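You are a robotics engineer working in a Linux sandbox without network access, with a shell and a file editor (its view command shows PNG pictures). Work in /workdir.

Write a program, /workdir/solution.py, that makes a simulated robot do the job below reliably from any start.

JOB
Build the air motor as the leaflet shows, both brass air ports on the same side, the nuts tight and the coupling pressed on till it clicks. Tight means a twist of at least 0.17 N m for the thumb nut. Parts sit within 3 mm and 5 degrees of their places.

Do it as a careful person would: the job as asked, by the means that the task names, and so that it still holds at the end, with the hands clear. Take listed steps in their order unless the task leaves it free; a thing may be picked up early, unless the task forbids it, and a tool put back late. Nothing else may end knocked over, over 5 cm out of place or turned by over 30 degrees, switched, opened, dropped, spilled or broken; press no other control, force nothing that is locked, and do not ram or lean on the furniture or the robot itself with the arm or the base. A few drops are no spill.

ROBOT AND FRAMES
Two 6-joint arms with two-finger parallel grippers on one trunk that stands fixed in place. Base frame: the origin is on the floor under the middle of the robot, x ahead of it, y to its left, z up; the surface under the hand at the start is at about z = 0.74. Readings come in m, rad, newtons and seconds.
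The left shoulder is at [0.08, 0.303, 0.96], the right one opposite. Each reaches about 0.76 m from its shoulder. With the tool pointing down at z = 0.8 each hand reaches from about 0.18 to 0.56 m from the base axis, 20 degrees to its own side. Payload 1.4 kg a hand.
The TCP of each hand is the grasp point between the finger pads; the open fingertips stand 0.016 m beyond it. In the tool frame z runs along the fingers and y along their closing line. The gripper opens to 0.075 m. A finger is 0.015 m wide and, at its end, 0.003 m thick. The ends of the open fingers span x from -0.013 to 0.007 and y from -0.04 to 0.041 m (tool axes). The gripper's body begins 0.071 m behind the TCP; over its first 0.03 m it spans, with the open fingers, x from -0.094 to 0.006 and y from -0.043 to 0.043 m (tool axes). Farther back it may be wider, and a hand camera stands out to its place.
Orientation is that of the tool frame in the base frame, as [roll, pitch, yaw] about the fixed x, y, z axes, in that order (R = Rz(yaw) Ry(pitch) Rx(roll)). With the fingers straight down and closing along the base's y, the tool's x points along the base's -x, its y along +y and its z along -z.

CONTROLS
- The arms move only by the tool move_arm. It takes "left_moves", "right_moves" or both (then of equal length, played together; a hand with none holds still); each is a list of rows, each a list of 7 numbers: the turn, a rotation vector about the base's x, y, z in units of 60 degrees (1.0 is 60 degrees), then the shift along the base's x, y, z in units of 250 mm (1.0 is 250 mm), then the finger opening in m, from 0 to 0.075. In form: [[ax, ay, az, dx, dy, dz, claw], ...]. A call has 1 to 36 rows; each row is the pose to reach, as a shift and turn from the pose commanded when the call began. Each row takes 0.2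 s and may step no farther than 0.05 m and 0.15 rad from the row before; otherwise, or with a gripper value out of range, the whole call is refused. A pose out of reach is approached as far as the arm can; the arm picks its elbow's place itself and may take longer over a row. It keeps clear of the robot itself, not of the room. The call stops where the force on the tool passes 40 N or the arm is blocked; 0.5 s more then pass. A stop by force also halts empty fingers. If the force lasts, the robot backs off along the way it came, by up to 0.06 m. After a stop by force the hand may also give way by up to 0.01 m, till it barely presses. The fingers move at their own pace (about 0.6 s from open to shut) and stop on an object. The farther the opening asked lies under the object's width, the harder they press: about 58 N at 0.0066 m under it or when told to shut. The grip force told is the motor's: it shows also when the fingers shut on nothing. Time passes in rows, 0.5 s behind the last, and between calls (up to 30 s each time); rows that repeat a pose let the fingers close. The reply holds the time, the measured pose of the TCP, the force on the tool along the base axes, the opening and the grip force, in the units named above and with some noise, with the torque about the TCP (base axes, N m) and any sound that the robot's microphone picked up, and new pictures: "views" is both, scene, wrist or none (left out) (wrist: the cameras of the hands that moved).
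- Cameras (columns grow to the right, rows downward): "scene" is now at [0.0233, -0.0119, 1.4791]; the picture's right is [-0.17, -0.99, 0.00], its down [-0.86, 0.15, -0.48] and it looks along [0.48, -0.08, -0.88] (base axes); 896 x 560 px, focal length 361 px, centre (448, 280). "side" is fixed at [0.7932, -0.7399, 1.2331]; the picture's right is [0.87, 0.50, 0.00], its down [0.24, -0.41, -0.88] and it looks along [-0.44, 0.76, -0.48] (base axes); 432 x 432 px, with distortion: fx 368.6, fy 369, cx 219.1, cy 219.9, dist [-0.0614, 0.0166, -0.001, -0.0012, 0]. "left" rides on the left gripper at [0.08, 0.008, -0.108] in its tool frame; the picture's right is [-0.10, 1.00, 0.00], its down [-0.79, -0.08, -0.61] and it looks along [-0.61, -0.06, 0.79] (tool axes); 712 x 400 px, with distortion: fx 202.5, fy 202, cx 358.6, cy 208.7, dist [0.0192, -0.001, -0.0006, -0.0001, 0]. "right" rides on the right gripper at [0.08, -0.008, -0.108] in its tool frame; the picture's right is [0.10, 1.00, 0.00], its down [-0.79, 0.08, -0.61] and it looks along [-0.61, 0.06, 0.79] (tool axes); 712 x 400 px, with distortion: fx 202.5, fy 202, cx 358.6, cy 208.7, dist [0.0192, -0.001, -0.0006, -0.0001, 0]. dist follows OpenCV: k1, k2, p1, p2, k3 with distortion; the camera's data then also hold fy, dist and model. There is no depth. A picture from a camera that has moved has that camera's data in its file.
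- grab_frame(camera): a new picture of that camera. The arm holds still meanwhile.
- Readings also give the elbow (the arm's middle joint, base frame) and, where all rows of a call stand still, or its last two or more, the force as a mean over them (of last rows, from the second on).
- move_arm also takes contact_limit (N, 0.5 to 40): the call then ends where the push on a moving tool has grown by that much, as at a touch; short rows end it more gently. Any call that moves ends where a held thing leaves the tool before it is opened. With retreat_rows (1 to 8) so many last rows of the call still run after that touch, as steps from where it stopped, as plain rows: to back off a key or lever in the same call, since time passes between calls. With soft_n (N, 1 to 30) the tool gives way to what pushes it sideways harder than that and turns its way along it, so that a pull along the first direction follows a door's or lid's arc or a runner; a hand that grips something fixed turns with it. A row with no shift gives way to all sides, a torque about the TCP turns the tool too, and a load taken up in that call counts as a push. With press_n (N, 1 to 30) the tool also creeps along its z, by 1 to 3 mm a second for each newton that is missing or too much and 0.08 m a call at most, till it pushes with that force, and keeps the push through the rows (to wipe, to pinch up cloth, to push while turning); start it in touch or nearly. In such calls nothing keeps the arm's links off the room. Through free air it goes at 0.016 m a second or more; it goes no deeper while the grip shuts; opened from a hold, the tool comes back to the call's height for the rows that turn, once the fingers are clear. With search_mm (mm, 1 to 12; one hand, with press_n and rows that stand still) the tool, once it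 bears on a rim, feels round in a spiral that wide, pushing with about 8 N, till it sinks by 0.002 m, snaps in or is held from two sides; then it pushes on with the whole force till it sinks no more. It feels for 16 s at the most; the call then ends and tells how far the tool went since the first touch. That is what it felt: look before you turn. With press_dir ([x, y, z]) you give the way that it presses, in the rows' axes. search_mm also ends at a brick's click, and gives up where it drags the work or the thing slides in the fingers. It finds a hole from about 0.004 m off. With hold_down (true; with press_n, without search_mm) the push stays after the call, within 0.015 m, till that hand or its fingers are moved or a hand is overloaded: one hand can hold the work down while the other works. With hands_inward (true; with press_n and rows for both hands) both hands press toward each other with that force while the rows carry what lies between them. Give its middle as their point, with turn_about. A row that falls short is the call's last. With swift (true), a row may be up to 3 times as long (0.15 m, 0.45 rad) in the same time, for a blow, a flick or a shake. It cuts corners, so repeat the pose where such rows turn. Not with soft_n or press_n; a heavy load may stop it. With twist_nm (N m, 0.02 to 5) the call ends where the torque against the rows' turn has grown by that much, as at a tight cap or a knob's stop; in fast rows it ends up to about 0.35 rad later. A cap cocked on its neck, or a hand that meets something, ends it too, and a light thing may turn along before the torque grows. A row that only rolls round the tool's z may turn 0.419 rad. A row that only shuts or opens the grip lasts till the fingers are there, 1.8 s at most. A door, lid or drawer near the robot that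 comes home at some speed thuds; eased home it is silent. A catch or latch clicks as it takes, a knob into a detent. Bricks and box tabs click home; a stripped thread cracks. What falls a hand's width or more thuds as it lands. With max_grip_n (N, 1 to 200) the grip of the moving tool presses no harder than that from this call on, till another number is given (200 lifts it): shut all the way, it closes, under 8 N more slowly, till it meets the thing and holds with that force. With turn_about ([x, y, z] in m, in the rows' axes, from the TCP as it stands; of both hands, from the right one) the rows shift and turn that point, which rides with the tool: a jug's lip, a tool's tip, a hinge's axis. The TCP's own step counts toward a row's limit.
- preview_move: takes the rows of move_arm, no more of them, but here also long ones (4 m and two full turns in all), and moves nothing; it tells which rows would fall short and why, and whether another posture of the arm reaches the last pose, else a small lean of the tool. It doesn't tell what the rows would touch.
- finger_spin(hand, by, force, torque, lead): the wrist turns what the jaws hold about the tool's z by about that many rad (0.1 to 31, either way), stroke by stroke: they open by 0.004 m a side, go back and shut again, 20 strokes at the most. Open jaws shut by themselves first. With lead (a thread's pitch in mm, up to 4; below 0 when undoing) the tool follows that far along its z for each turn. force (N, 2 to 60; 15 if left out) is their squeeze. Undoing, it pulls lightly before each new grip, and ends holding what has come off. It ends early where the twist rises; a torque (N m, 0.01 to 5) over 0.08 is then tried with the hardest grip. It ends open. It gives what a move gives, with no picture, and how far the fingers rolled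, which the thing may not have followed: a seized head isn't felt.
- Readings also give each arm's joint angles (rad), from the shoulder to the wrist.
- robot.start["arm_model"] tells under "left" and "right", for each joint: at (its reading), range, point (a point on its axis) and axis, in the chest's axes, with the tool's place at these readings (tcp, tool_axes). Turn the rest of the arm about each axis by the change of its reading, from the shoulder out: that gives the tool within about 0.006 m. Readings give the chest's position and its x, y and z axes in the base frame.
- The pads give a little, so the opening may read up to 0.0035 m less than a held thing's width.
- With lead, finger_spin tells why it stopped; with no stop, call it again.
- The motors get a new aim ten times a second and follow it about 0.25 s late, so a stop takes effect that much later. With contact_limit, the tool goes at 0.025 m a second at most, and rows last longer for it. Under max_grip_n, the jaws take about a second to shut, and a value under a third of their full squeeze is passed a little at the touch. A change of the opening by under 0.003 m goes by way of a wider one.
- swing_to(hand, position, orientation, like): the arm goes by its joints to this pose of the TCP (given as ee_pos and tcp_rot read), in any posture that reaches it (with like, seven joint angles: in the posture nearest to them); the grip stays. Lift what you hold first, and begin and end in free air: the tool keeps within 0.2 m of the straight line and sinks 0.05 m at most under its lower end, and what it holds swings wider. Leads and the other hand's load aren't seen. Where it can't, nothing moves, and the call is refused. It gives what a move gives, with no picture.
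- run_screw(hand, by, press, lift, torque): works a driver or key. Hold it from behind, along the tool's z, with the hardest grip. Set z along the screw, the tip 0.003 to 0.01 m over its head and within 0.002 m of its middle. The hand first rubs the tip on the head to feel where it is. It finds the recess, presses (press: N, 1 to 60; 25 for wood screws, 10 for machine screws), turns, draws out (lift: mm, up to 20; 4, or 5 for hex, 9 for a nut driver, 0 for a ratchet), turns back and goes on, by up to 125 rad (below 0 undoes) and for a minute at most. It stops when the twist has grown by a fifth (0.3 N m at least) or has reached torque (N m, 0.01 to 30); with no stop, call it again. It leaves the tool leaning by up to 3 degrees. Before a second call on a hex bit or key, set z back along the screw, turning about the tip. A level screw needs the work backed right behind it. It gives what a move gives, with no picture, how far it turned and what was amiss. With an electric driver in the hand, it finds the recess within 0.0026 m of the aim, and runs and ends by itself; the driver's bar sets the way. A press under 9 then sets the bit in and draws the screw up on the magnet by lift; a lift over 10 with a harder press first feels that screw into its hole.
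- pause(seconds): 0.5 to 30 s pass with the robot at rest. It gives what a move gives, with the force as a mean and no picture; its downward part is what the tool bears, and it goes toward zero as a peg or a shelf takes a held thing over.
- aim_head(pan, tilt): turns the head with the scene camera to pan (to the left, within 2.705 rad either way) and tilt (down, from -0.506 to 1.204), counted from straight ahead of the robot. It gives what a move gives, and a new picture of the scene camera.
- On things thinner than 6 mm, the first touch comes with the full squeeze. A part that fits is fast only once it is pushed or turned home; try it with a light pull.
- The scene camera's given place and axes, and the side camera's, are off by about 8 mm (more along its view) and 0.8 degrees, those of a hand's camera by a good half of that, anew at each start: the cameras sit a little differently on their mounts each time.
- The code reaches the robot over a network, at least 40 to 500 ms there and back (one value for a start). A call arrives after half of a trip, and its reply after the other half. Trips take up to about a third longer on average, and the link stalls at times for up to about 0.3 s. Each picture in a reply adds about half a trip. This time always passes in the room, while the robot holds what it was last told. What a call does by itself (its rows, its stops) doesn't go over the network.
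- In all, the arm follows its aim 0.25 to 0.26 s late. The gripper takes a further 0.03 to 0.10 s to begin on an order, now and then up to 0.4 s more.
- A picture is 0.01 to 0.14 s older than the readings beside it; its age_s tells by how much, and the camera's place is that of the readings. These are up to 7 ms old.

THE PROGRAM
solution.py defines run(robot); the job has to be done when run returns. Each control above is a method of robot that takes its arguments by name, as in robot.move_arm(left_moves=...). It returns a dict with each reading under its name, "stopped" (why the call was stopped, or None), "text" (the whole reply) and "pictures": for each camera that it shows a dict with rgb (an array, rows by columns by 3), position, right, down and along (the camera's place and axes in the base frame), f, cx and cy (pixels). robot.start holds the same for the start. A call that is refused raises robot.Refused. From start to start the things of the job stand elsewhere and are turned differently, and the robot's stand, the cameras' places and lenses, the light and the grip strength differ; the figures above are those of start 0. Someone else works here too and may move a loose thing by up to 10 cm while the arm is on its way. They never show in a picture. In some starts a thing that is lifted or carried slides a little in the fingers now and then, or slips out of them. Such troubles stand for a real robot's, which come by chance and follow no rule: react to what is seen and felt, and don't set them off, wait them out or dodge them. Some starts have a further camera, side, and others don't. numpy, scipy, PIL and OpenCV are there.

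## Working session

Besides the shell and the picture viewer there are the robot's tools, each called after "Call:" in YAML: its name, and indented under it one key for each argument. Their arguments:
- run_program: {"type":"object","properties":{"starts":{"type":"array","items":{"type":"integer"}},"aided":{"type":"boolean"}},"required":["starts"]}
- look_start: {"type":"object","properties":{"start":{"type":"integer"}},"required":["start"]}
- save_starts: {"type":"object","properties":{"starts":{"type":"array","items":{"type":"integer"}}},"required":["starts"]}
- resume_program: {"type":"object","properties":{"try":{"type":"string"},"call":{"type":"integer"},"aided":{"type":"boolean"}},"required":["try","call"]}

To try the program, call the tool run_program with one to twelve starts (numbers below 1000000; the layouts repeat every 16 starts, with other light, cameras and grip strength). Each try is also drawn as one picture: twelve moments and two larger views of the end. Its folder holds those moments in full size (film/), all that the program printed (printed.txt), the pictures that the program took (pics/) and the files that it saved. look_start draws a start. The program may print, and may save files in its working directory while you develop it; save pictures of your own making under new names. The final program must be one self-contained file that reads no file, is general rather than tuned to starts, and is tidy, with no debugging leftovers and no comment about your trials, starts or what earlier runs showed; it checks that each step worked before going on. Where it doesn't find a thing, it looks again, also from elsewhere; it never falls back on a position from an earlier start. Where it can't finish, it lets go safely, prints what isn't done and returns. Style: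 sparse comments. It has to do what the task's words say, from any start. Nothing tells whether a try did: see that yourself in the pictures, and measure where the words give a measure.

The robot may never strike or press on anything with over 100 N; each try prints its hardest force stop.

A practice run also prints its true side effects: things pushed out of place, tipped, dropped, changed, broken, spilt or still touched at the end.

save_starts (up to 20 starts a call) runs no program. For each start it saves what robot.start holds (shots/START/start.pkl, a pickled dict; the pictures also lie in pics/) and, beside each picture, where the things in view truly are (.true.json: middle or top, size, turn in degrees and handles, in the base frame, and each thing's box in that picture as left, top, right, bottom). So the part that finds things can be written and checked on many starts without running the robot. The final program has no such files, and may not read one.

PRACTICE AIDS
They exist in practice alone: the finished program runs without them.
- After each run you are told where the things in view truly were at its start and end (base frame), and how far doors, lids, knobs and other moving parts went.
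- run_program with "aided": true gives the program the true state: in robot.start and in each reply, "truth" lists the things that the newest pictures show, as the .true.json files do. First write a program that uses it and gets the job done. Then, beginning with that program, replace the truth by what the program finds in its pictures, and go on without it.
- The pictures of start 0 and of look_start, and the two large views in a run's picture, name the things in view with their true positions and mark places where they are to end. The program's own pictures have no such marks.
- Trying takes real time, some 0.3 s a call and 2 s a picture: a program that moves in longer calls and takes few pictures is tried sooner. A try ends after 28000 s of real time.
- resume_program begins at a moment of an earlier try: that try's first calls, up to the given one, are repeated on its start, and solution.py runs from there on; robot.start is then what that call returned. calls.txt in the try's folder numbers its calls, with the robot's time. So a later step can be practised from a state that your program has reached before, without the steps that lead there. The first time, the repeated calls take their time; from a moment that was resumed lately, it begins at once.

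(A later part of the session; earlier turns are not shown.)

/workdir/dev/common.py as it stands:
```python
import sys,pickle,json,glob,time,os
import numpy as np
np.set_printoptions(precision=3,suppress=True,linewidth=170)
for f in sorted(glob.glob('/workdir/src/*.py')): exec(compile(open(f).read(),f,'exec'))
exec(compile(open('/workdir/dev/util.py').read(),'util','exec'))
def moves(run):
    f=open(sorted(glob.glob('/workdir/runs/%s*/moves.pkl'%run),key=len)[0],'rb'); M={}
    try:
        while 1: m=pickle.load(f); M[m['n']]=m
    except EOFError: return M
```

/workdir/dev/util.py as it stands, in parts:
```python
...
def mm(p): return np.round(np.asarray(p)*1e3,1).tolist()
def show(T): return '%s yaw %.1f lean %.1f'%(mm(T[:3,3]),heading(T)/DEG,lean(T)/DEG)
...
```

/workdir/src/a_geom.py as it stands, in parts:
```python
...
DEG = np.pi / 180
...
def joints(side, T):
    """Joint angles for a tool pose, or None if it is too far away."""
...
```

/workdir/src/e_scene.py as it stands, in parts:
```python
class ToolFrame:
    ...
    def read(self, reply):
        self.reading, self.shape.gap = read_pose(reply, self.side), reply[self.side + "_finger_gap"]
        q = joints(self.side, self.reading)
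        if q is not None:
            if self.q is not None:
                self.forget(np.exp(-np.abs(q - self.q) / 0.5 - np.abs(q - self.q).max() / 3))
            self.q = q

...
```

```bash
cd /workdir; awk '$1>=62 && $1<=202' runs/033_start16/dev.log | cut -c1-235
```

```text
  63  115.7   look l 0.4s bear* 0.67/0.51/2 bear 0.74/0.41/1 bear 0.84/0.16/1  | dbea [0.5, 0.1, 0.3, -0.0, 0.0, 0.1] Ebe[-0.8, -0.5, -0.2] z26-34
  64  117.8   closed bearing 0.0246
  66  119.2   look l 0.4s bear* 0.75/0.50/0 bear 0.77/0.47/2 bear 0.84/0.18/1  | dbea [-0.0, 0.0, 0.1, 0.0, -0.0, 0.0] Ebe[-0.4, -0.5, 0.0] z37-45 t1
  69  127.7   look l 0.8s cyli 0.91/0.84/2 bear* 0.59/0.47/1 base* 0.66/0.71/3 nut 0.89/0.79/1 nut 0.87/0.65/0  | dbea [0.0, -0.1, 0.0, -0.1, 0.1, -0.0] Ebe[-1.4, -0.2, 0.2] z97-106 t1 Eba[-1.5, -1.7, 0.0] z0-82 y-0
  73  132.9   look l 0.6s cyli 0.90/0.91/2 nut 0.88/0.83/0 base* 0.73/0.39/8 nut 0.88/0.70/0 bear* 0.54/0.27/0  | dbea [-0.0, 0.0, -0.0, -0.1, 0.0, -0.0] Ebe[-1.3, -1.5, 0.4] z21-29 Eba[-1.3, -1.3, 0.0] z0-82 y-0
  75  136.3   lined up [0.0, 1.0, -1.0] read-cmd [-1.8, -1.9, 5.3] F [-0.6, -1.2, 0.8] Tq [0.03, 0.02, 0.05] gap 0.0246
  76  138.2   lower bearing 4.0 [0.1, 0.4, 10.4] read-cmd [-1.8, -1.8, 11.1] F [-0.7, 0.2, 2.5] Tq [-0.02, -0.04, -0.04] gap 0.0246
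  77  143.1   wiggle 2.0 [-0.6, -2.7, 10.4] read-cmd [1.8, -0.7, 10.9] F [0.8, -1.0, 3.5] Tq [0.04, 0.01, -0.03] gap 0.0246
  78  147.9   wiggle 4.0 [-0.8, -3.2, 10.2] read-cmd [2.0, -0.2, 10.7] F [-1.6, 1.3, 3.0] Tq [0.04, -0.01, -0.1] gap 0.0246
  82  151.4   look l 0.7s cyli 0.89/0.91/26 nut 0.87/0.83/2 base* 0.74/0.35/1 nut 0.87/0.69/0 bear* 0.57/0.33/0  | dbea [0.0, 0.1, 0.0, -0.2, -0.0, -0.0] Ebe[-1.3, -1.6, -0.3] z21-29 Eba[-1.5, -1.3, 0.0] z0-82 y-0
  84  154.9   lined up [-0.3, 0.1, -1.3] read-cmd [1.1, 0.0, 5.7] F [0.7, 0.3, 1.6] Tq [0.0, -0.03, 0.0] gap 0.0246
  85  156.9   lower bearing 4.0 [-0.2, -0.3, 10.7] read-cmd [1.0, 0.2, 11.7] F [0.4, 1.2, 3.6] Tq [-0.05, -0.01, -0.04] gap 0.0246
  86  161.7   wiggle 2.0 [3.0, -1.0, 10.6] read-cmd [1.0, -0.8, 11.0] F [-0.7, 2.5, 3.6] Tq [0.06, 0.02, -0.02] gap 0.0246
  87  166.5   wiggle 4.0 [3.9, -0.4, 10.5] read-cmd [0.3, -1.4, 11.0] F [-1.9, 1.8, 3.5] Tq [-0.04, 0.05, -0.01] gap 0.0246
  91  170.0   look l 0.8s cyli 0.89/0.91/21 nut 0.86/0.84/1 base* 0.71/0.40/1 nut 0.88/0.68/0 bear* 0.48/0.26/0  | dbea [0.0, -0.4, -0.2, -1.1, 0.0, 0.0] Ebe[-1.4, -0.7, -0.1] z21-29 Eba[-1.2, -0.8, 0.0] z0-82 y-0
  95  174.8   look l 0.7s cyli 0.90/0.91/0 nut 0.88/0.82/0 base* 0.76/0.38/2 nut 0.86/0.69/0 bear* 0.60/0.27/1  | dbea [0.0, 0.1, -0.1, 0.0, -0.0, 0.0] Ebe[-1.2, -1.0, -0.9] z22-31 t1 Eba[-1.2, -0.9, 0.0] z0-82 y-0
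  97  178.0   lined up [0.2, -0.2, -0.6] read-cmd [-1.7, -0.9, 5.3] F [-1.2, 0.3, 0.9] Tq [-0.03, -0.05, 0.02] gap 0.0246
  98  179.8   lower bearing 4.0 [0.1, -0.1, 10.0] read-cmd [-1.7, -0.9, 10.9] F [-2.3, 1.4, 3.0] Tq [-0.06, -0.03, 0.0] gap 0.0246
  99  184.6   wiggle 2.0 [-0.4, -3.3, 9.9] read-cmd [1.8, 0.3, 10.4] F [0.1, 0.0, 3.0] Tq [0.08, 0.03, -0.07] gap 0.0246
 100  189.4   wiggle 4.0 [-0.6, -3.1, 9.8] read-cmd [2.1, -0.0, 10.4] F [-0.6, 2.7, 3.0] Tq [0.0, -0.03, -0.06] gap 0.0246
 100  189.4 TROUBLE the bearing does not go in
 100  189.4 CHECKPOINT 100 trouble
 103  196.1   look l 0.5s base 0.83/0.43/1 bear* 0.79/0.48/1 coup 0.82/0.60/0 nut 0.85/0.58/0  | dbea [-0.0, 0.4, 0.1, 0.8, -0.0, -0.0] Ebe[-0.3, 0.2, -1.1] z31-39 t2
 106  199.2   look l 0.5s bear* 0.69/0.49/0 base 0.84/0.43/1 coup 0.85/0.64/0 nut 0.82/0.58/0  | dbea [-0.0, -0.0, 0.0, -0.2, -0.0, 0.0] Ebe[-1.1, -0.4, -1.4] z11-19 t1
 108  202.5   set down [1.2, 0.5, -1.4] read-cmd [-1.3, -1.4, 6.1] F [-0.9, -0.7, 1.9] Tq [0.03, -0.11, 0.02] gap 0.0246
 112  206.1   look l 0.5s bear* 0.61/0.54/0 base 0.81/0.44/1 coup 0.80/0.54/0 vane 0.93/0.42/0  | dbea [0.1, -1.2, -0.1, -0.1, -0.1, -0.1] Ebe[-1.1, -0.3, 0.0] z0-8
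 114  211.4   look h 1.1s plat* 0.90/0.89/0 cyli* 0.94/0.77/0 bear* 0.88/0.27/1 bear* 0.85/0.54/0 base* 0.92/0.71/2 coup* 0.91/0.46/0 nut* 0.92/0.68/0 nut* 0.88/0.68/0 roto* 0.78/0.42/0 vane 0.87/0.25/0 bear 0.89/0.68/0 vane* 0.90/0.43
 114  211.4 PICK bearing left 1.52 [355.2, 200.0, 760.5] yaw 164.5 lean 180.0 [340.9, 1.5, 772.5] yaw 89.9 lean 180.0
 116  216.6   look l 0.6s bear* 0.59/0.57/0 base 0.82/0.46/2 coup 0.80/0.57/0 vane 0.95/0.40/0  | dbea [-0.3, -1.0, 0.0, -0.1, -0.0, -0.1] Ebe[-1.9, 0.1, 0.0] z0-8
 119  220.0   look l 0.6s bear* 0.60/0.53/0 base 0.83/0.43/1 coup 0.81/0.57/0 vane 0.95/0.42/0  | dbea [0.1, 0.3, 0.1, 0.0, -0.0, 0.0] Ebe[-1.9, 0.1, 0.0] z0-8
 121  223.2   at grip [-0.3, 0.5, 0.1]
 123  224.2   look l 0.4s bear* 0.52/0.52/1 base 0.85/0.43/1 coup 0.83/0.57/0 vane 0.95/0.44/0  | dbea [0.1, -0.3, -0.2, -0.0, -0.0, -0.0] Ebe[-2.0, 0.0, -0.0] z0-8
 124  225.8   closed bearing 0.0251
 126  227.2   look l 0.5s bear* 0.70/0.47/5 base 0.81/0.44/2 coup 0.85/0.51/0 nut 0.82/0.61/0  | dbea [-0.1, 0.9, 0.3, 0.3, 0.0, -0.4] Ebe[-2.4, -0.1, 0.2] z25-33
 128  232.2   look l 0.7s cyli 0.91/0.83/0 bear* 0.57/0.45/1 base* 0.75/0.70/0 nut 0.90/0.80/0 nut 0.86/0.66/0  | dbea [0.1, -0.1, 0.0, -0.1, 0.0, 0.0] Ebe[-2.2, -0.1, 0.7] z96-105 Eba[-1.7, -0.6, 0.0] z0-82 y-0
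 132  237.5   look l 2.0s cyli 0.89/0.91/1 nut 0.87/0.84/0 base* 0.74/0.39/2 bear* 0.54/0.31/0 nut 0.87/0.71/0  | dbea [0.0, 0.0, -0.0, 0.0, 0.0, -0.0] Ebe[-1.6, 0.2, 0.6] z22-30 Eba[-1.8, -0.6, 0.0] z0-82 y-0
 134  241.1   lined up [0.3, 0.7, -0.7] read-cmd [-2.2, -2.4, 5.3] F [-0.4, -0.3, 0.8] Tq [0.05, 0.03, 0.04] gap 0.0251
 135  243.0   lower bearing 4.0 [-0.3, 1.5, 8.5] read-cmd [-1.7, -3.5, 9.3] F [-1.3, 0.1, 2.4] Tq [-0.07, -0.05, 0.02] gap 0.0251
 136  247.8   wiggle 2.0 [0.5, -0.9, 4.6] read-cmd [0.6, -2.9, 5.0] F [-2.1, 0.9, 0.8] Tq [0.0, 0.01, -0.04] gap 0.0251
 143  257.0   press [1.4, 0.3, -0.6] read-cmd [7.2, -6.5, 19.4] F [0.2, -0.3, 7.4] Tq [-0.03, -0.04, 0.01] gap 0.0155
 147  260.5   look l 0.8s cyli 0.90/0.90/2 base* 0.62/0.56/2 nut 0.87/0.83/0 bear* 0.58/0.37/1 nut 0.85/0.68/0  | dbea [1.0, 0.1, -1.4, -1.2, 0.2, -0.6] Ebe[-2.3, -0.3, -1.3] z8-16 Eba[-1.8, -0.1, 0.0] z0-82 y-1
 147  260.5 INSPECT bearing True [-0.0, -0.0, -1.3] yaw 90.0 lean 1.3
 147  260.5 CHECKPOINT 147 after the lower bearing
 147  260.5 STEP the cylinder
 147  260.5 PICK cylinder left 0.97 [487.9, -12.9, 771.9] yaw 179.7 lean 160.0 [342.4, 4.4, 788.0] yaw 56.4 lean 159.9
 150  268.1   MOVED cylinder cylinder [-4.2, 3.3, 0.4, 0.1, 0.0, -0.0] 1.27 > 1.26
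 150  268.1   look l 0.9s cyli* 0.81/0.92/1 bear 0.85/0.40/18 roto 0.68/0.39/3 nut 0.85/0.71/3  | dcyl [-4.3, 3.3, 0.4, 0.2, 0.3, 0.0] Ecy[-0.6, -1.8, -0.1] z0-40 y-0
 153  271.9   look l 0.7s cyli* 0.82/0.93/3 bear 0.87/0.35/2 roto 0.70/0.40/0 nut 0.85/0.75/3  | dcyl [0.5, 0.3, -0.4, -0.1, -0.0, -0.1] Ecy[-0.7, -1.8, -0.1] z0-40 y-0
 155  275.4   at grip [0.8, -1.3, 1.9]
 157  276.3   look l 0.6s cyli* 0.79/0.90/2 bear 0.86/0.33/2 roto 0.69/0.37/0 nut 0.84/0.74/1  | dcyl [0.1, 0.5, 0.2, 0.0, -0.0, -0.1] Ecy[-0.9, -2.0, -0.1] z0-40 y-0
 158  278.8   closed cylinder 0.0536
 160  280.2   look l 1.6s cyli* 0.80/0.90/1 bear 0.86/0.37/7 nut 0.88/0.73/19 roto 0.72/0.38/3  | dcyl [0.2, -0.1, 0.1, -0.1, -0.6, 0.2] Ecy[-0.4, -3.0, 1.9] z17-58 t1 y0
 163  287.7   MOVED cylinder cylinder [-0.5, 0.3, -6.6, 0.8, 1.2, -0.4] 1.23 > 0.64
 163  287.7   MOVED base base [4.1, 18.9, 0.1, 0.3, 0.1, 16.2] 0.94 > 0.29
 163  287.7   look l 1.1s cyli* 0.76/0.93/6 bear 0.72/0.29/11 nut 0.85/0.78/2 base* 0.62/0.32/19 coup 0.81/0.60/1  | dcyl [-0.5, 0.4, -6.6, 0.8, 1.3, -0.3] Ecy[-3.0, -1.0, 0.1] z100-143 t2 y-0 Eba[-2.4, -0.9, 0.0] z0-82 y-6
 167  293.2   MOVED base base [-0.5, -1.6, 0.6, -0.0, 0.0, 6.2] 1.02 > 0.77
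 167  293.2   look l 1.5s cyli* 0.75/0.93/1 bear 0.73/0.21/0 base* 0.74/0.41/24 nut 0.86/0.74/3 coup 0.85/0.61/3  | dcyl [0.1, -0.1, 0.0, -0.1, -0.0, -0.1] Ecy[-2.1, -1.8, -0.1] z87-130 t2 y0 Eba[-2.4, -2.0, 0.0] z0-82 y1
 169  296.9   lined up [1.0, 0.5, 0.7] read-cmd [-3.7, -5.5, 4.2] F [1.1, -0.4, -2.0] Tq [0.04, 0.04, 0.01] gap 0.0536
 170  299.3   lower cylinder 60.0 [-3.3, -0.3, 67.4] read-cmd [-2.5, -7.5, 11.5] F [1.5, -1.8, 1.6] Tq [0.13, 0.03, -0.03] gap 0.0536
 171  304.1   wiggle 2.0 [1.3, 0.1, 66.2] read-cmd [-1.5, -6.2, 6.6] F [0.4, -1.4, -1.4] Tq [0.02, 0.05, 0.03] gap 0.0536
 172  308.9   wiggle 4.0 [0.9, -0.0, 65.5] read-cmd [-1.3, -6.6, 5.8] F [1.3, -2.0, -0.7] Tq [0.04, -0.01, 0.01] gap 0.0536
 176  312.6   look l 1.0s cyli* 0.73/0.94/1 bear 0.74/0.24/0 nut 0.89/0.86/0 base* 0.81/0.47/4 plat 0.83/0.75/0  | dcyl [0.0, -0.1, -0.1, -0.1, -0.1, -0.0] Ecy[-2.6, -1.9, 0.6] z85-128 t1 y0 Eba[-2.2, -1.6, 0.0] z0-82 y-0
 180  317.7   look l 0.7s cyli* 0.73/0.94/1 bear 0.82/0.23/1 nut 0.88/0.87/0 base* 0.80/0.45/2 plat 0.82/0.76/0  | dcyl [-0.0, -0.0, 0.0, -0.0, 0.0, -0.0] Ecy[-2.9, -2.2, 0.1] z87-129 t2 y0 Eba[-2.2, -1.6, 0.1] z0-82 y-0
 182  321.3   lined up [-0.1, 1.1, -0.9] read-cmd [-2.6, -5.4, 8.0] F [-0.4, 0.1, -0.9] Tq [0.01, 0.04, 0.01] gap 0.0536
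 183  323.8   lower cylinder 60.0 [-4.3, -0.8, 67.5] read-cmd [-1.3, -7.8, 14.2] F [0.2, -1.5, 3.4] Tq [0.18, -0.01, -0.01] gap 0.0536
 184  328.7   wiggle 2.0 [2.0, 0.3, 66.3] read-cmd [-1.4, -5.3, 6.7] F [0.4, 0.0, -0.1] Tq [0.06, 0.08, -0.02] gap 0.0536
 185  333.5   wiggle 4.0 [0.3, 0.5, 65.1] read-cmd [-1.2, -6.8, 5.4] F [1.8, -1.3, -1.7] Tq [0.05, 0.02, -0.04] gap 0.0536
 189  337.2   look l 0.7s cyli* 0.75/0.93/1 bear 0.73/0.25/1 nut 0.88/0.86/0 base* 0.82/0.45/10 plat 0.81/0.76/0  | dcyl [-0.1, 0.0, -0.0, 0.0, 0.1, -0.0] Ecy[-2.8, -2.3, -0.4] z87-130 t2 y0 Eba[-2.4, -1.6, 0.1] z0-82 y-0
 193  342.1   look l 0.8s cyli* 0.74/0.93/0 bear 0.82/0.23/0 nut 0.90/0.86/1 base* 0.83/0.44/1 plat 0.83/0.77/0  | dcyl [0.0, -0.0, 0.0, -0.0, -0.0, -0.0] Ecy[-2.7, -1.6, -0.2] z87-130 t2 y0 Eba[-2.4, -1.6, 0.1] z0-82 y-0
 195  345.9   lined up [0.6, 0.6, -0.5] read-cmd [-2.7, -5.4, 7.7] F [-0.2, 0.3, -0.8] Tq [0.07, 0.04, 0.0] gap 0.0536
 196  348.5   lower cylinder 60.0 [-3.6, -1.0, 67.5] read-cmd [-1.2, -7.5, 14.2] F [-0.8, -1.1, 2.7] Tq [0.16, -0.01, 0.0] gap 0.0536
 197  353.3   wiggle 2.0 [1.8, 0.6, 66.3] read-cmd [-1.4, -5.9, 6.7] F [1.7, -1.3, -0.2] Tq [0.09, 0.03, -0.03] gap 0.0536
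 198  358.1   wiggle 4.0 [0.3, 0.5, 65.5] read-cmd [-1.0, -7.1, 5.8] F [1.7, -2.5, -0.3] Tq [0.09, 0.03, 0.0] gap 0.0536
 198  358.1 TROUBLE the cylinder does not go in
 198  358.1 CHECKPOINT 198 trouble
 202  365.7   look l 0.7s cyli* 0.79/0.93/0 base 0.83/0.47/2 coup 0.85/0.66/0 bear 0.69/0.33/0  | dcyl [0.1, -0.0, -0.1, -0.1, -0.2, -0.0] Ecy[-1.8, -1.1, -0.5] z26-67 t1 y-0
```

```bash
cd /workdir; cat dev/mont.py; sed -n 1,200p runs/033_start16/dev.log | awk '$1>=53 && $1<=63' | cut -c1-200; python3 dev/mont.py 033_start16 63 82 95 132 box=450,330,1000,800 s=1 c=2
```

```text
import sys,cv2,numpy as np,glob
# mont.py run n1 n2 ... [box=x0,y0,x1,y1 in original px] [s=scale] [raw=1] [c=cols]
run=sorted(glob.glob('/workdir/runs/%s*'%sys.argv[1]))[0]; o=dict(a.split('=') for a in sys.argv[2:] if '=' in a); ns=[int(a) for a in sys.argv[2:] if '=' not in a]
box=[int(v) for v in o.get('box','276,120,436,260').split(',')]; s=float(o.get('s',3)); c=int(o.get('c',3)); ims=[]
for n in ns:
    if 'raw' in o:
        p=sorted(glob.glob(run+'/raw%04d.png'%n))[0]; im=cv2.imread(p); k=1
    else: im=cv2.imread(run+'/o%04d.jpg'%n); k=2
    im=cv2.resize(im[box[1]*k:box[3]*k,box[0]*k:box[2]*k],None,fx=s/k,fy=s/k,interpolation=cv2.INTER_CUBIC if s>=k else cv2.INTER_AREA)
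    if 'g' in o: im=(255*(im/255.)**float(o['g'])).astype(np.uint8)
    cv2.putText(im,str(n),(4,14),0,0.5,(255,255,255)); ims.append(im)
while len(ims)%c: ims.append(ims[0]*0)
cv2.imwrite('/workdir/w/a.png',np.vstack([np.hstack(ims[i:i+c]) for i in range(0,len(ims),c)]))
  56  108.3   look l 0.6s bear* 0.61/0.53/6 bear 0.69/0.50/1 cyli 0.70/0.80/3 bear 0.89/0.25/0  | dbea [4.1, -0.2, 1.0, -0.1, -0.5, 0.3] Ebe[-0.9, 0.8, -0.1] z26-34
  59  111.6   look l 0.4s bear* 0.69/0.52/0 bear 0.74/0.44/0 bear 0.86/0.19/1  | dbea [0.1, 0.0, -0.2, -0.0, 0.1, 0.1] Ebe[-0.9, 0.0, -0.1] z26-34
  61  114.7   at grip [-0.2, 0.4, -1.8]
  63  115.7   look l 0.4s bear* 0.67/0.51/2 bear 0.74/0.41/1 bear 0.84/0.16/1  | dbea [0.5, 0.1, 0.3, -0.0, 0.0, 0.1] Ebe[-0.8, -0.5, -0.2] z26-34
```

View /workdir/w/a.png

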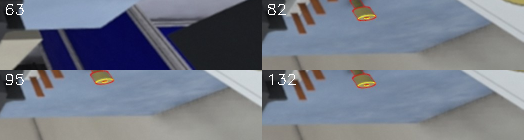

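```bash
cd /workdir; python3 dev/mont.py 033_start16 66 82 95 126 132 147 box=260,70,460,290 s=2.4 c=3
```

```text
(no output)
```

View /workdir/w/a.png

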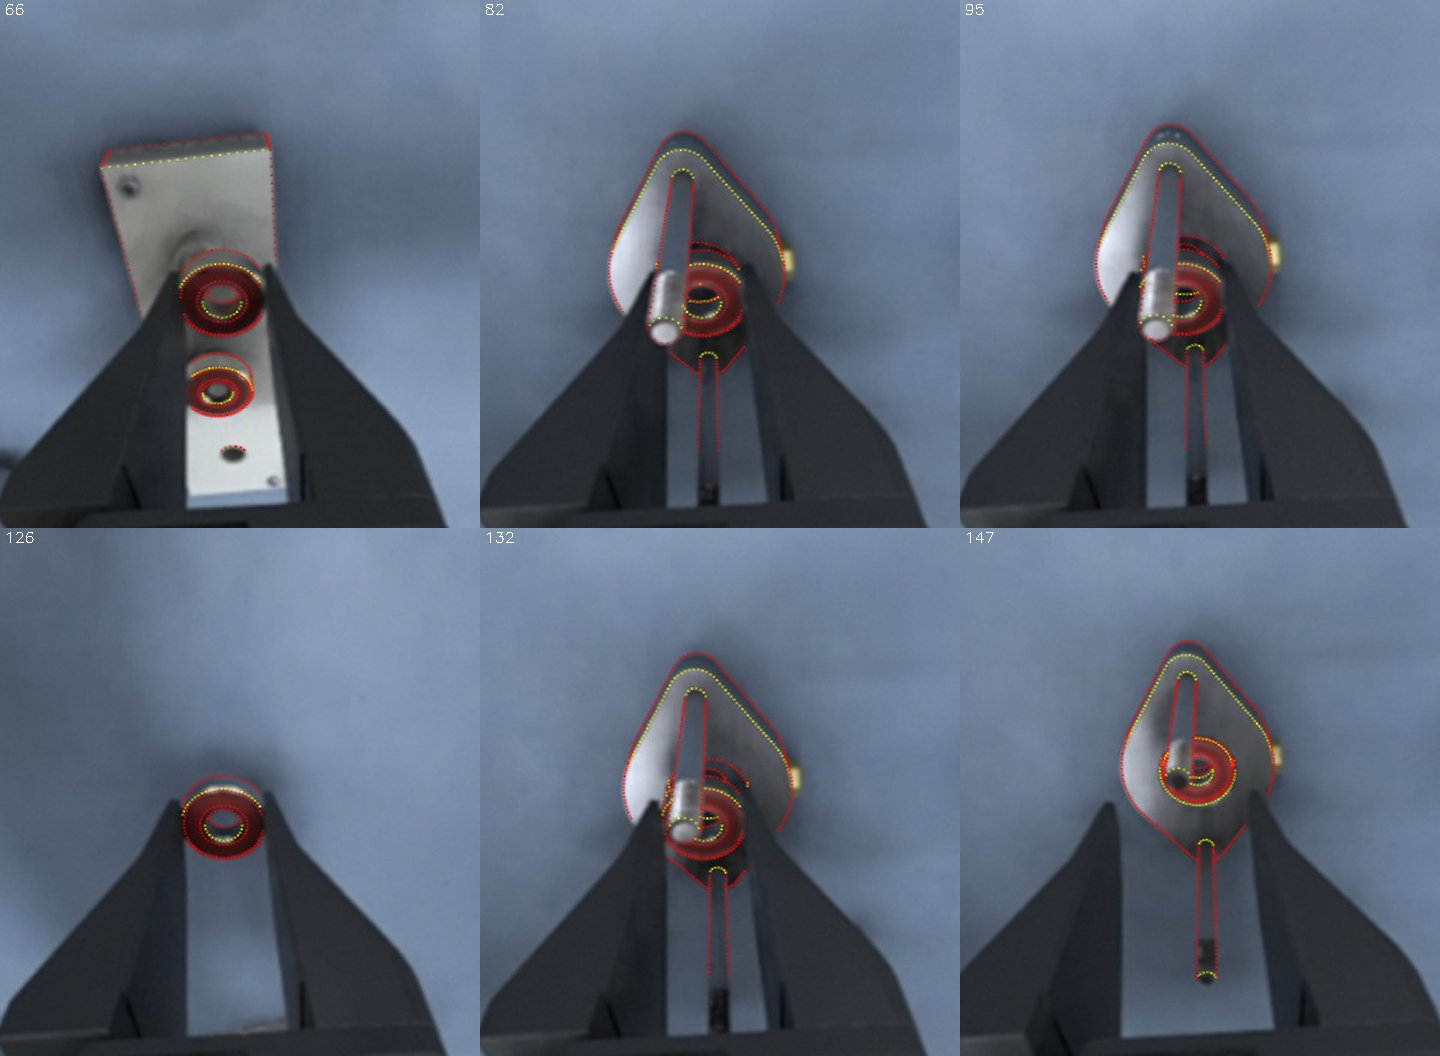

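```bash
cd /workdir; python3 - <<'E'
exec(open('/workdir/dev/common.py').read())
M=moves('033_start16')
for n in [*range(70,79),*range(129,138)]:
    if n in M:
        m=M[n]; qc=joints(m['side'],m['cmd']); qr=joints(m['side'],m['read'])
        print(n,show(m['true']),'read z %.1f'%(m['read'][2,3]*1e3),'q',np.round(qr/DEG,1),'cmd-read',np.round((qc-qr)/DEG,2),m['F'],m['Tq'])
E
grep -n "" runs/033_start16/calls.txt | sed -n 75,79p | cut -c1-300; awk '$1>=70 && $1<=150' runs/033_start27/dev.log | cut -c1-220
```

```text
70 [340.1, -0.2, 791.5] yaw 89.6 lean 179.5 read z 789.9 q [-48.1  50.9  75.8  57.7  -1.6 -43.9] cmd-read [ 0.12  0.67 -0.21 -0.33  0.06  0.05] [0.1, 0.3, 0.2] [0.0, -0.03, 0.02]
71 [339.9, -0.2, 782.3] yaw 89.6 lean 179.5 read z 780.7 q [-48.2  51.8  76.5  56.2  -1.6 -43.9] cmd-read [ 0.14  0.74 -0.33 -0.3   0.07  0.02] [-0.9, -0.2, -0.8] [0.0, 0.02, -0.01]
72 [340.2, -0.1, 776.4] yaw 89.6 lean 179.5 read z 774.9 q [-48.1  52.5  76.7  55.4  -1.6 -44. ] cmd-read [ 0.21  0.74 -0.34 -0.38  0.07  0.  ] [-1.1, 1.4, 0.3] [0.04, 0.0, 0.02]
74 [340.9, -0.8, 774.5] yaw 89.6 lean 179.5 read z 773.1 q [-48.   52.8  76.5  55.2  -1.6 -44.1] cmd-read [ 0.36  0.56  0.08 -0.58 -0.06 -0.25] [-0.3, -1.7, 0.8] [0.02, -0.01, 0.03]
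75 [341.2, -0.3, 773.4] yaw 89.6 lean 179.5 read z 772.0 q [-48.   52.9  76.6  55.   -1.6 -44.1] cmd-read [ 0.37  0.59  0.21 -0.73 -0.06 -0.26] [-0.6, -1.2, 0.8] [0.03, 0.02, 0.05]
76 [341.1, 0.3, 773.3] yaw 89.6 lean 179.5 read z 771.9 q [-47.9  52.8  76.8  54.9  -1.6 -44.2] cmd-read [ 0.36  1.22  0.47 -1.66 -0.03 -0.25] [-0.7, 0.2, 2.5] [-0.02, -0.04, -0.04]
77 [341.8, 3.3, 773.3] yaw 89.2 lean 179.7 read z 772.0 q [-47.6  52.7  77.1  55.1  -1.6 -44.9] cmd-read [ 0.07  1.36  0.21 -1.07 -0.38  0.43] [0.8, -1.0, 3.5] [0.04, 0.01, -0.03]
78 [342.0, 3.7, 773.1] yaw 89.1 lean 179.9 read z 771.8 q [-47.7  52.6  77.2  55.   -1.4 -45. ] cmd-read [ 0.08  1.39  0.07 -0.97 -0.56  0.58] [-1.6, 1.3, 3.0] [0.04, -0.01, -0.1]
129 [339.9, 3.2, 798.0] yaw 89.9 lean 179.8 read z 796.8 q [-47.8  50.3  75.5  59.1  -1.5 -44.1] cmd-read [ 0.02  0.7  -0.11 -0.44  0.27 -0.07] [-4.4, 4.0, 0.4] [-0.01, -0.03, 0.07]
130 [339.4, 2.3, 787.7] yaw 89.7 lean 179.8 read z 786.6 q [-48.   51.4  75.8  57.8  -1.5 -44.2] cmd-read [ 0.15  0.41  0.19 -0.62  0.28 -0.03] [1.0, -0.8, 0.1] [-0.02, -0.03, 0.04]
131 [339.8, 2.7, 783.4] yaw 89.7 lean 179.9 read z 782.3 q [-47.9  51.7  76.3  56.9  -1.5 -44.2] cmd-read [ 0.29  0.65  0.04 -0.6   0.23 -0.16] [-1.2, -0.5, 0.3] [-0.01, 0.01, 0.02]
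133 [340.5, 2.9, 780.6] yaw 89.6 lean 179.9 read z 779.5 q [-47.8  52.1  76.3  56.5  -1.5 -44.3] cmd-read [ 0.33  0.58  0.19 -0.69  0.18 -0.09] [-0.3, -1.4, 1.6] [0.05, 0.03, 0.02]
134 [340.4, 3.0, 779.0] yaw 89.6 lean 179.9 read z 777.9 q [-47.8  52.2  76.5  56.3  -1.5 -44.3] cmd-read [ 0.37  0.6   0.23 -0.74  0.18 -0.13] [-0.4, -0.3, 0.8] [0.05, 0.03, 0.04]
135 [341.0, 2.2, 777.3] yaw 89.4 lean 179.7 read z 776.1 q [-47.8  52.4  76.6  55.7  -1.5 -44.5] cmd-read [ 0.41  1.06  0.42 -1.15  0.24  0.01] [-1.3, 0.1, 2.4] [-0.07, -0.05, 0.02]
136 [340.3, 4.6, 773.4] yaw 89.4 lean 179.6 read z 772.4 q [-47.6  52.7  77.   55.5  -1.8 -44.8] cmd-read [ 0.17  0.72  0.07 -0.13  0.17  0.3 ] [-2.1, 0.9, 0.8] [0.0, 0.01, -0.04]
137 [339.9, 4.2, 773.4] yaw 89.2 lean 179.6 read z 772.4 q [-47.7  52.7  77.   55.5  -1.8 -44.9] cmd-read [ 0.1   0.02 -0.03  0.01 -0.01  0.13] [0.9, 0.0, -1.5] [0.01, -0.04, 0.01]
75:75 136.3 s move_arm
76:76 138.2 s move_arm
77:77 143.1 s move_arm
78:78 147.9 s move_arm
79:79 149.0 s move_arm
  71  128.4   look l 0.9s nut 0.86/0.85/4 cyli 0.81/0.83/4 base* 0.75/0.36/3 plat 0.88/0.77/1 bear* 0.55/0.30/1  | dbea [-0.0, 0.0, -0.0, 0.2, 0.1, 0.0] Ebe[-0.8, -4.6, 0.2] z21-29 Eba[-0.4, -5.1, 0.0] z0-82 y-0
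  73  131.9   lined up [-0.4, 0.3, -0.8] read-cmd [1.1, 0.1, 2.6] F [0.8, -0.4, 0.6] Tq [0.04, 0.02, -0.04] gap 0.0245
  74  133.7   lower bearing 4.0 [0.3, -0.6, 6.3] read-cmd [0.8, -0.3, 4.5] F [2.1, -1.3, 1.1] Tq [0.02, 0.1, -0.03] gap 0.0245
  75  138.6   wiggle 2.0 [-0.2, 0.6, 6.3] read-cmd [3.4, -1.0, 6.5] F [-1.6, 2.3, 1.2] Tq [0.03, -0.04, -0.06] gap 0.0245
  76  143.4   wiggle 4.0 [-0.2, 0.6, 6.2] read-cmd [3.3, -1.0, 6.4] F [-1.3, 2.2, 1.4] Tq [0.06, 0.0, -0.05] gap 0.0245
  80  146.9   look l 0.6s nut 0.87/0.85/1 cyli 0.82/0.83/2 base* 0.76/0.37/3 bear* 0.57/0.30/0 plat 0.87/0.76/1  | dbea [-0.0, 0.1, -0.1, 0.6, 0.3, 0.0] Ebe[-1.2, -5.5, -0.4] z21-29 t1 Eba[-0.6, -5.2, 0.0] z0-82 y-1
  82  150.4   lined up [1.3, -0.6, 1.4] read-cmd [0.4, 0.3, -0.8] F [0.2, -0.4, -0.6] Tq [0.05, -0.03, 0.01] gap 0.0245
  83  151.8   lower bearing 4.0 [0.1, 0.1, 6.6] read-cmd [1.1, 0.1, 2.6] F [-1.1, 0.7, 1.2] Tq [0.08, 0.01, 0.01] gap 0.0245
  84  156.6   wiggle 2.0 [-0.3, -0.1, 6.1] read-cmd [3.2, -1.7, 6.4] F [0.4, 0.0, 3.6] Tq [0.09, 0.07, 0.03] gap 0.0245
  85  161.4   wiggle 4.0 [-0.5, -0.1, 6.1] read-cmd [3.1, -1.7, 6.3] F [-1.0, 1.3, 1.1] Tq [0.07, 0.02, -0.05] gap 0.0245
  89  164.9   look l 0.7s nut 0.88/0.85/0 cyli 0.81/0.84/3 base* 0.76/0.37/1 plat 0.87/0.74/0 bear* 0.56/0.28/1  | dbea [-0.1, 0.1, -0.1, 1.0, 0.6, -0.0] Ebe[-1.2, -5.2, -0.3] z21-29 t1 Eba[-1.0, -5.0, 0.0] z0-82 y-1
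  91  168.5   lined up [1.3, -0.6, 1.4] read-cmd [-0.8, 1.0, -1.5] F [0.5, 0.9, -0.3] Tq [0.0, -0.01, 0.0] gap 0.0245
  92  169.9   lower bearing 4.0 [-1.3, 0.1, 7.7] read-cmd [-1.3, 1.4, 3.0] F [-0.7, -0.1, 1.8] Tq [0.04, 0.09, -0.02] gap 0.0245
  93  174.7   wiggle 2.0 [-0.0, 0.2, 6.0] read-cmd [2.5, -1.1, 6.2] F [1.1, -0.7, 2.8] Tq [0.09, 0.08, -0.03] gap 0.0245
  94  179.5   wiggle 4.0 [0.4, 1.1, 6.3] read-cmd [3.3, -0.5, 6.5] F [2.5, -5.3, 0.9] Tq [0.16, 0.04, 0.01] gap 0.0245
  94  179.5 TROUBLE the bearing does not go in
  94  179.5 CHECKPOINT 94 trouble
  97  186.4   look l 0.7s base 0.84/0.45/1 bear* 0.74/0.48/0 coup 0.81/0.61/2 plat 0.86/0.42/0  | dbea [0.1, -0.2, -0.0, -0.9, -0.5, 0.0] Ebe[1.0, -5.0, 0.4] z27-36 t2
 100  189.9   look l 1.0s base 0.85/0.44/3 bear* 0.67/0.49/0 coup 0.84/0.79/1 plat 0.86/0.23/0  | dbea [-0.0, 0.0, 0.0, -0.1, 0.0, 0.0] Ebe[0.3, -4.7, -0.6] z6-15 t1
 102  193.2   set down [-1.2, -0.1, 0.4] read-cmd [1.4, -0.5, 2.0] F [-0.8, -0.7, 1.3] Tq [0.03, 0.0, 0.02] gap 0.0245
 106  197.0   look l 0.7s bear* 0.63/0.54/1 base 0.83/0.45/1 coup 0.81/0.61/0 plat 0.87/0.45/0  | dbea [-1.1, 0.0, -0.1, 0.0, 0.1, 0.0] Ebe[0.7, -5.8, -0.0] z0-8
 108  202.8   look h 1.6s cyli* 0.92/0.73/0 plat* 0.88/0.87/0 bear* 0.91/0.28/1 bear* 0.85/0.58/0 base* 0.91/0.74/0 nut* 0.89/0.73/0 coup* 0.87/0.52/0 nut* 0.84/0.69/0 roto* 0.79/0.47/0 vane 0.83/0.28/0 bear 0.86/0.65/0 
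 108  202.8 PICK bearing left 1.52 [360.7, 199.1, 760.5] yaw 165.0 lean 180.0 [339.4, 1.6, 772.5] yaw 90.1 lean 179.9
 110  208.8   look l 0.6s bear* 0.60/0.56/1 base 0.84/0.47/1 coup 0.85/0.61/2 plat 0.87/0.65/1  | dbea [0.4, 0.4, -0.5, -0.0, 0.1, 0.2] Ebe[0.7, -5.9, -0.0] z0-8
 113  212.4   look l 0.6s bear* 0.58/0.52/0 base 0.84/0.44/1 coup 0.84/0.68/3 plat 0.84/0.32/0  | dbea [-0.0, 0.1, 0.1, 0.0, 0.0, -0.1] Ebe[0.6, -6.0, -0.0] z0-8
 115  215.7   at grip [-0.3, -0.2, 0.2]
 117  216.7   look l 0.6s bear* 0.57/0.52/0 base 0.85/0.41/4 plat 0.87/0.22/0 coup 0.86/0.86/1  | dbea [-0.1, 0.1, 0.2, 0.0, 0.0, -0.0] Ebe[0.6, -6.1, -0.0] z0-8
 118  219.1   closed bearing 0.0245
 120  220.5   look l 0.6s base 0.85/0.45/0 bear* 0.72/0.47/3 coup 0.84/0.61/1 plat 0.87/0.42/2  | dbea [0.4, -0.6, 0.2, -0.2, -0.1, 0.0] Ebe[0.3, -5.1, 0.5] z22-30
 122  225.8   look l 0.7s cyli 0.83/0.58/2 bear* 0.62/0.48/1 nut 0.87/0.81/0 base* 0.74/0.66/2 plat 0.82/0.84/0  | dbea [-0.1, 0.0, 0.0, 0.2, 0.0, -0.0] Ebe[-1.1, -5.7, 0.1] z94-102 Eba[-1.3, -5.7, 0.1] z0-82 y-1
 126  231.1   MOVED bearing bearing [-0.6, 1.1, 0.9, 3.8, 2.2, -0.0] 0.70 > 0.63
 126  231.1   look l 0.7s nut 0.89/0.85/0 cyli 0.82/0.83/3 base* 0.75/0.36/2 bear* 0.56/0.29/1 plat 0.89/0.77/1  | dbea [-0.9, 1.6, 1.5, 5.1, 3.0, -0.0] Ebe[-1.3, -4.5, 1.5] z21-29 Eba[-1.4, -5.7, 0.1] z0-82 y-1
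 128  234.7   lined up [-0.2, -1.0, 0.7] read-cmd [0.8, 1.8, -0.3] F [-0.4, 1.2, 0.4] Tq [0.06, -0.06, 0.03] gap 0.0245
 129  236.1   lower bearing 4.0 [-0.1, 0.3, 8.3] read-cmd [0.7, 1.6, 4.4] F [0.2, 0.2, 2.2] Tq [0.01, 0.07, 0.01] gap 0.0245
 130  240.9   wiggle 2.0 [-0.2, 0.9, 7.9] read-cmd [3.6, -0.1, 8.1] F [-1.2, 0.7, 3.1] Tq [0.06, 0.06, -0.02] gap 0.0245
 131  245.7   wiggle 4.0 [-0.2, -0.1, 7.9] read-cmd [3.0, -1.0, 8.1] F [2.7, -3.2, 3.5] Tq [0.07, 0.11, -0.07] gap 0.0245
 135  249.3   look l 1.0s nut 0.87/0.85/0 cyli 0.82/0.87/3 base* 0.75/0.36/2 bear* 0.57/0.26/0 plat 0.89/0.63/1  | dbea [0.2, -0.4, 0.1, -1.1, -0.7, 0.0] Ebe[-1.7, -4.5, 1.8] z18-29 t6 Eba[-1.3, -5.7, 0.1] z0-82 y-1
 137  252.7   lined up [0.6, -0.6, 0.3] read-cmd [0.3, 0.6, 1.5] F [-1.9, 1.8, -0.1] Tq [0.0, 0.0, 0.0] gap 0.0245
 138  254.3   lower bearing 4.0 [-0.2, -0.0, 7.7] read-cmd [0.5, 0.6, 5.4] F [-0.9, 0.8, 2.4] Tq [-0.03, 0.07, -0.05] gap 0.0245
 139  259.1   wiggle 2.0 [-0.7, 0.6, 7.2] read-cmd [2.8, -1.0, 7.4] F [-3.0, 3.6, 5.0] Tq [0.02, 0.07, -0.03] gap 0.0245
 140  264.0   wiggle 4.0 [-0.9, 1.4, 7.5] read-cmd [3.1, -0.2, 7.7] F [0.0, 0.0, 2.8] Tq [0.13, -0.01, 0.0] gap 0.0245
 144  267.5   look l 0.7s nut 0.89/0.86/2 cyli 0.82/0.86/3 base* 0.75/0.34/1 plat 0.88/0.66/0 bear* 0.52/0.26/0  | dbea [0.0, -0.0, 0.1, 0.2, 0.1, 0.0] Ebe[-2.0, -4.3, 2.1] z18-29 t5 Eba[-1.5, -5.7, 0.1] z0-82 y-1
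 146  270.9   lined up [0.6, -1.2, 0.4] read-cmd [1.4, 0.9, 1.8] F [-1.4, 1.8, 0.6] Tq [0.0, -0.02, 0.04] gap 0.0245
 147  272.5   lower bearing 4.0 [-0.2, 0.3, 7.8] read-cmd [1.5, 0.7, 5.8] F [-0.2, 0.6, 3.0] Tq [-0.01, 0.04, -0.02] gap 0.0245
 148  277.3   wiggle 2.0 [-0.5, 0.6, 7.6] read-cmd [4.0, -1.2, 7.9] F [0.6, -0.2, 2.4] Tq [0.1, 0.05, -0.03] gap 0.0245
 149  282.1   wiggle 4.0 [-0.8, 0.7, 7.7] read-cmd [3.8, -1.0, 7.9] F [-0.6, -0.7, 2.7] Tq [0.08, 0.12, -0.01] gap 0.0245
 149  282.1 TROUBLE the bearing does not go in
 149  282.1 CHECKPOINT 149 trouble
```

```bash
cd /workdir; cat > dev/mv.py <<'E'
exec(open('/workdir/dev/common.py').read())
M=moves(sys.argv[1])
for n in range(int(sys.argv[2]),int(sys.argv[3])+1):
    if n in M:
        m=M[n]; qc=joints(m['side'],m['cmd']); qr=joints(m['side'],m['read'])
        print(n,m['side'][0],show(m['true']),'read',mm(m['read'][:3,3]),'r-c',mm(m['read'][:3,3]-m['cmd'][:3,3]),'q',np.round(qr/DEG).astype(int) if qr is not None else None,'c-r',np.round((qc-qr)/DEG,1) if qc is not None and qr is not None else None,m['F'],m['Tq'] if len(sys.argv)>4 else '')
E
python3 dev/mv.py 033_start16 54 68;  python3 dev/mv.py 033_start16 115 127; grep PICK runs/033_start16/dev.log | head -3
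```

```text
54 l [526.5, 94.7, 838.0] yaw -90.1 lean 179.1 read [529.7, 97.6, 834.0] r-c [3.0, -1.2, 6.3] q [-18  66  37  81  -1 106] c-r [ 0.1  0.3  0.9 -0.2 -0.2  0. ] [4.1, -0.9, 2.1] 
55 l [520.9, 97.1, 827.4] yaw -90.2 lean 179.5 read [523.8, 99.9, 824.0] r-c [-2.9, 1.1, -3.8] q [-18  66  40  80  -1 106] c-r [-0.   0.4 -1.6  0.7  0.1  0.2] [-3.0, 1.7, 0.6] 
57 l [521.9, 96.4, 803.1] yaw -90.2 lean 179.1 read [527.6, 99.5, 800.4] r-c [-2.3, 0.6, -3.0] q [-18  67  41  76  -1 106] c-r [-0.  -0.8  0.8 -0.9  0.1  0.2] [-2.7, -0.4, 0.0] 
58 l [521.5, 96.3, 791.6] yaw -90.2 lean 179.3 read [526.9, 99.5, 788.8] r-c [-2.7, 0.5, -4.2] q [-18  68  44  74  -1 106] c-r [ 0.  -0.4 -0.1 -0.2  0.1  0.2] [-2.8, 0.6, 0.2] 
60 l [523.4, 94.8, 788.6] yaw -90.3 lean 179.1 read [528.9, 98.9, 785.8] r-c [-2.9, 0.2, -4.5] q [-18  69  41  75  -1 106] c-r [ 0.  -0.7  0.3 -0.5  0.1  0.2] [-0.8, 1.1, 0.1] 
61 l [524.3, 94.6, 788.1] yaw -90.3 lean 179.5 read [529.8, 98.7, 785.2] r-c [-2.4, -0.2, -2.3] q [-18  69  42  74  -1 106] c-r [ 0.1 -0.2 -0.2 -0.2  0.   0.2] [3.8, -0.6, 0.3] 
62 l [521.7, 95.4, 782.7] yaw -90.4 lean 178.8 read [527.1, 99.5, 780.0] r-c [-2.7, 0.8, -5.2] q [-18  69  42  74  -1 106] c-r [-0.1 -0.4 -0.4  0.1  0.2  0.2] [0.4, -0.3, 0.9] 
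64 l [523.4, 94.6, 780.9] yaw -90.2 lean 179.2 read [529.2, 99.4, 778.3] r-c [-0.6, 0.7, -6.9] q [-18  69  42  73  -1 106] c-r [-0.1 -0.5 -0.7  0.9  0.  -0.1] [1.4, -0.3, -0.5] 
65 l [518.7, 96.2, 792.3] yaw -90.1 lean 177.9 read [524.1, 100.7, 790.2] r-c [-5.7, 1.7, -13.9] q [-18  69  40  77  -1 106] c-r [ 0.  -0.8 -1.5  0.8 -0.1 -0.1] [2.7, -1.4, -0.6] 
67 l [339.3, 1.3, 841.9] yaw 90.2 lean 178.8 read [352.1, 14.8, 840.2] r-c [-2.9, 2.2, -8.9] q [-48  46  72  65   0 -43] c-r [ 0.3  0.8 -3.6  3.2 -0.7 -0.6] [2.4, -3.1, -0.6] 
68 l [339.8, 0.3, 852.5] yaw 89.8 lean 179.7 read [352.7, 13.6, 851.0] r-c [-1.5, 0.3, 1.9] q [-48  47  69  69  -1 -44] c-r [ 0.2  0.5 -0.5  0.  -0.1 -0.1] [-0.8, 0.3, -0.4] 
115 l [354.8, 199.5, 809.4] yaw 164.1 lean 179.6 read [356.9, 204.4, 810.1] r-c [-0.3, -0.5, 3.7] q [-17  33 104  48  -1   0] c-r [ 0.1  0.8 -0.3 -0.1  0.1  0.3] [1.1, -0.3, 0.9] 
117 l [354.1, 199.7, 784.6] yaw 164.3 lean 179.8 read [355.4, 205.2, 785.7] r-c [-0.9, -0.5, 4.0] q [-17  36 106  44  -1   0] c-r [ 0.1  0.8 -0.2 -0.4  0.2  0.2] [-0.8, 0.0, 0.9] 
118 l [354.2, 199.3, 774.4] yaw 164.2 lean 179.8 read [355.4, 204.9, 775.6] r-c [-0.8, -0.8, 4.2] q [-17  37 106  42  -1   0] c-r [ 0.1  0.8 -0.2 -0.5  0.2  0.2] [-0.3, 0.4, 1.0] 
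120 l [354.7, 199.6, 764.6] yaw 164.1 lean 179.8 read [356.0, 205.1, 766.0] r-c [-1.1, -1.1, 4.0] q [-17  38 106  40  -1  -1] c-r [ 0.2  0.8 -0.2 -0.4  0.2  0.2] [0.0, 1.0, 0.8] 
121 l [355.5, 199.6, 760.4] yaw 164.1 lean 179.7 read [356.8, 205.1, 761.8] r-c [-0.7, -1.4, 3.8] q [-17  39 106  39  -1  -1] c-r [ 0.2  0.8 -0.2 -0.3  0.2  0.1] [-2.8, 0.7, 1.6] 
122 l [353.2, 199.7, 760.3] yaw 164.0 lean 179.8 read [354.5, 205.3, 761.8] r-c [-2.3, 0.2, -0.0] q [-17  39 107  39  -1  -1] c-r [ 0.1  0.1 -0.3 -0.1 -0.   0. ] [1.5, -0.6, -0.3] 
124 l [353.4, 199.2, 761.1] yaw 164.0 lean 179.8 read [354.5, 204.9, 762.3] r-c [-2.3, -0.2, 0.5] q [-17  39 107  40  -1  -1] c-r [ 0.1  0.2 -0.4 -0.1  0.1 -0. ] [1.8, -1.2, -0.2] 
125 l [350.0, 199.9, 786.1] yaw 163.9 lean 179.5 read [351.6, 205.3, 787.2] r-c [-3.4, 0.7, -0.1] q [-17  35 106  44  -2  -1] c-r [ 0.   0.3 -0.6  0.   0.1  0.1] [-0.3, 1.4, -1.3] 
127 l [338.8, 3.1, 858.4] yaw 89.7 lean 179.9 read [350.5, 16.8, 857.0] r-c [-1.5, -0.5, 3.0] q [-48  46  69  70  -1 -44] c-r [ 0.1  0.5 -0.2 -0.1  0.2 -0.1] [-1.1, 0.9, -0.6] 
  28   62.5 PICK base right 0.40 [396.3, -229.6, 761.0] yaw 154.2 lean 179.6 [340.0, 0.0, 761.0] yaw -123.0 lean 180.0
  52   97.2 PICK bearing left 1.99 [523.7, 95.9, 786.4] yaw -90.0 lean 180.0 [340.6, 1.5, 772.5] yaw 90.1 lean 180.0
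 114  211.4 PICK bearing left 1.52 [355.2, 200.0, 760.5] yaw 164.5 lean 180.0 [340.9, 1.5, 772.5] yaw 89.9 lean 180.0
```

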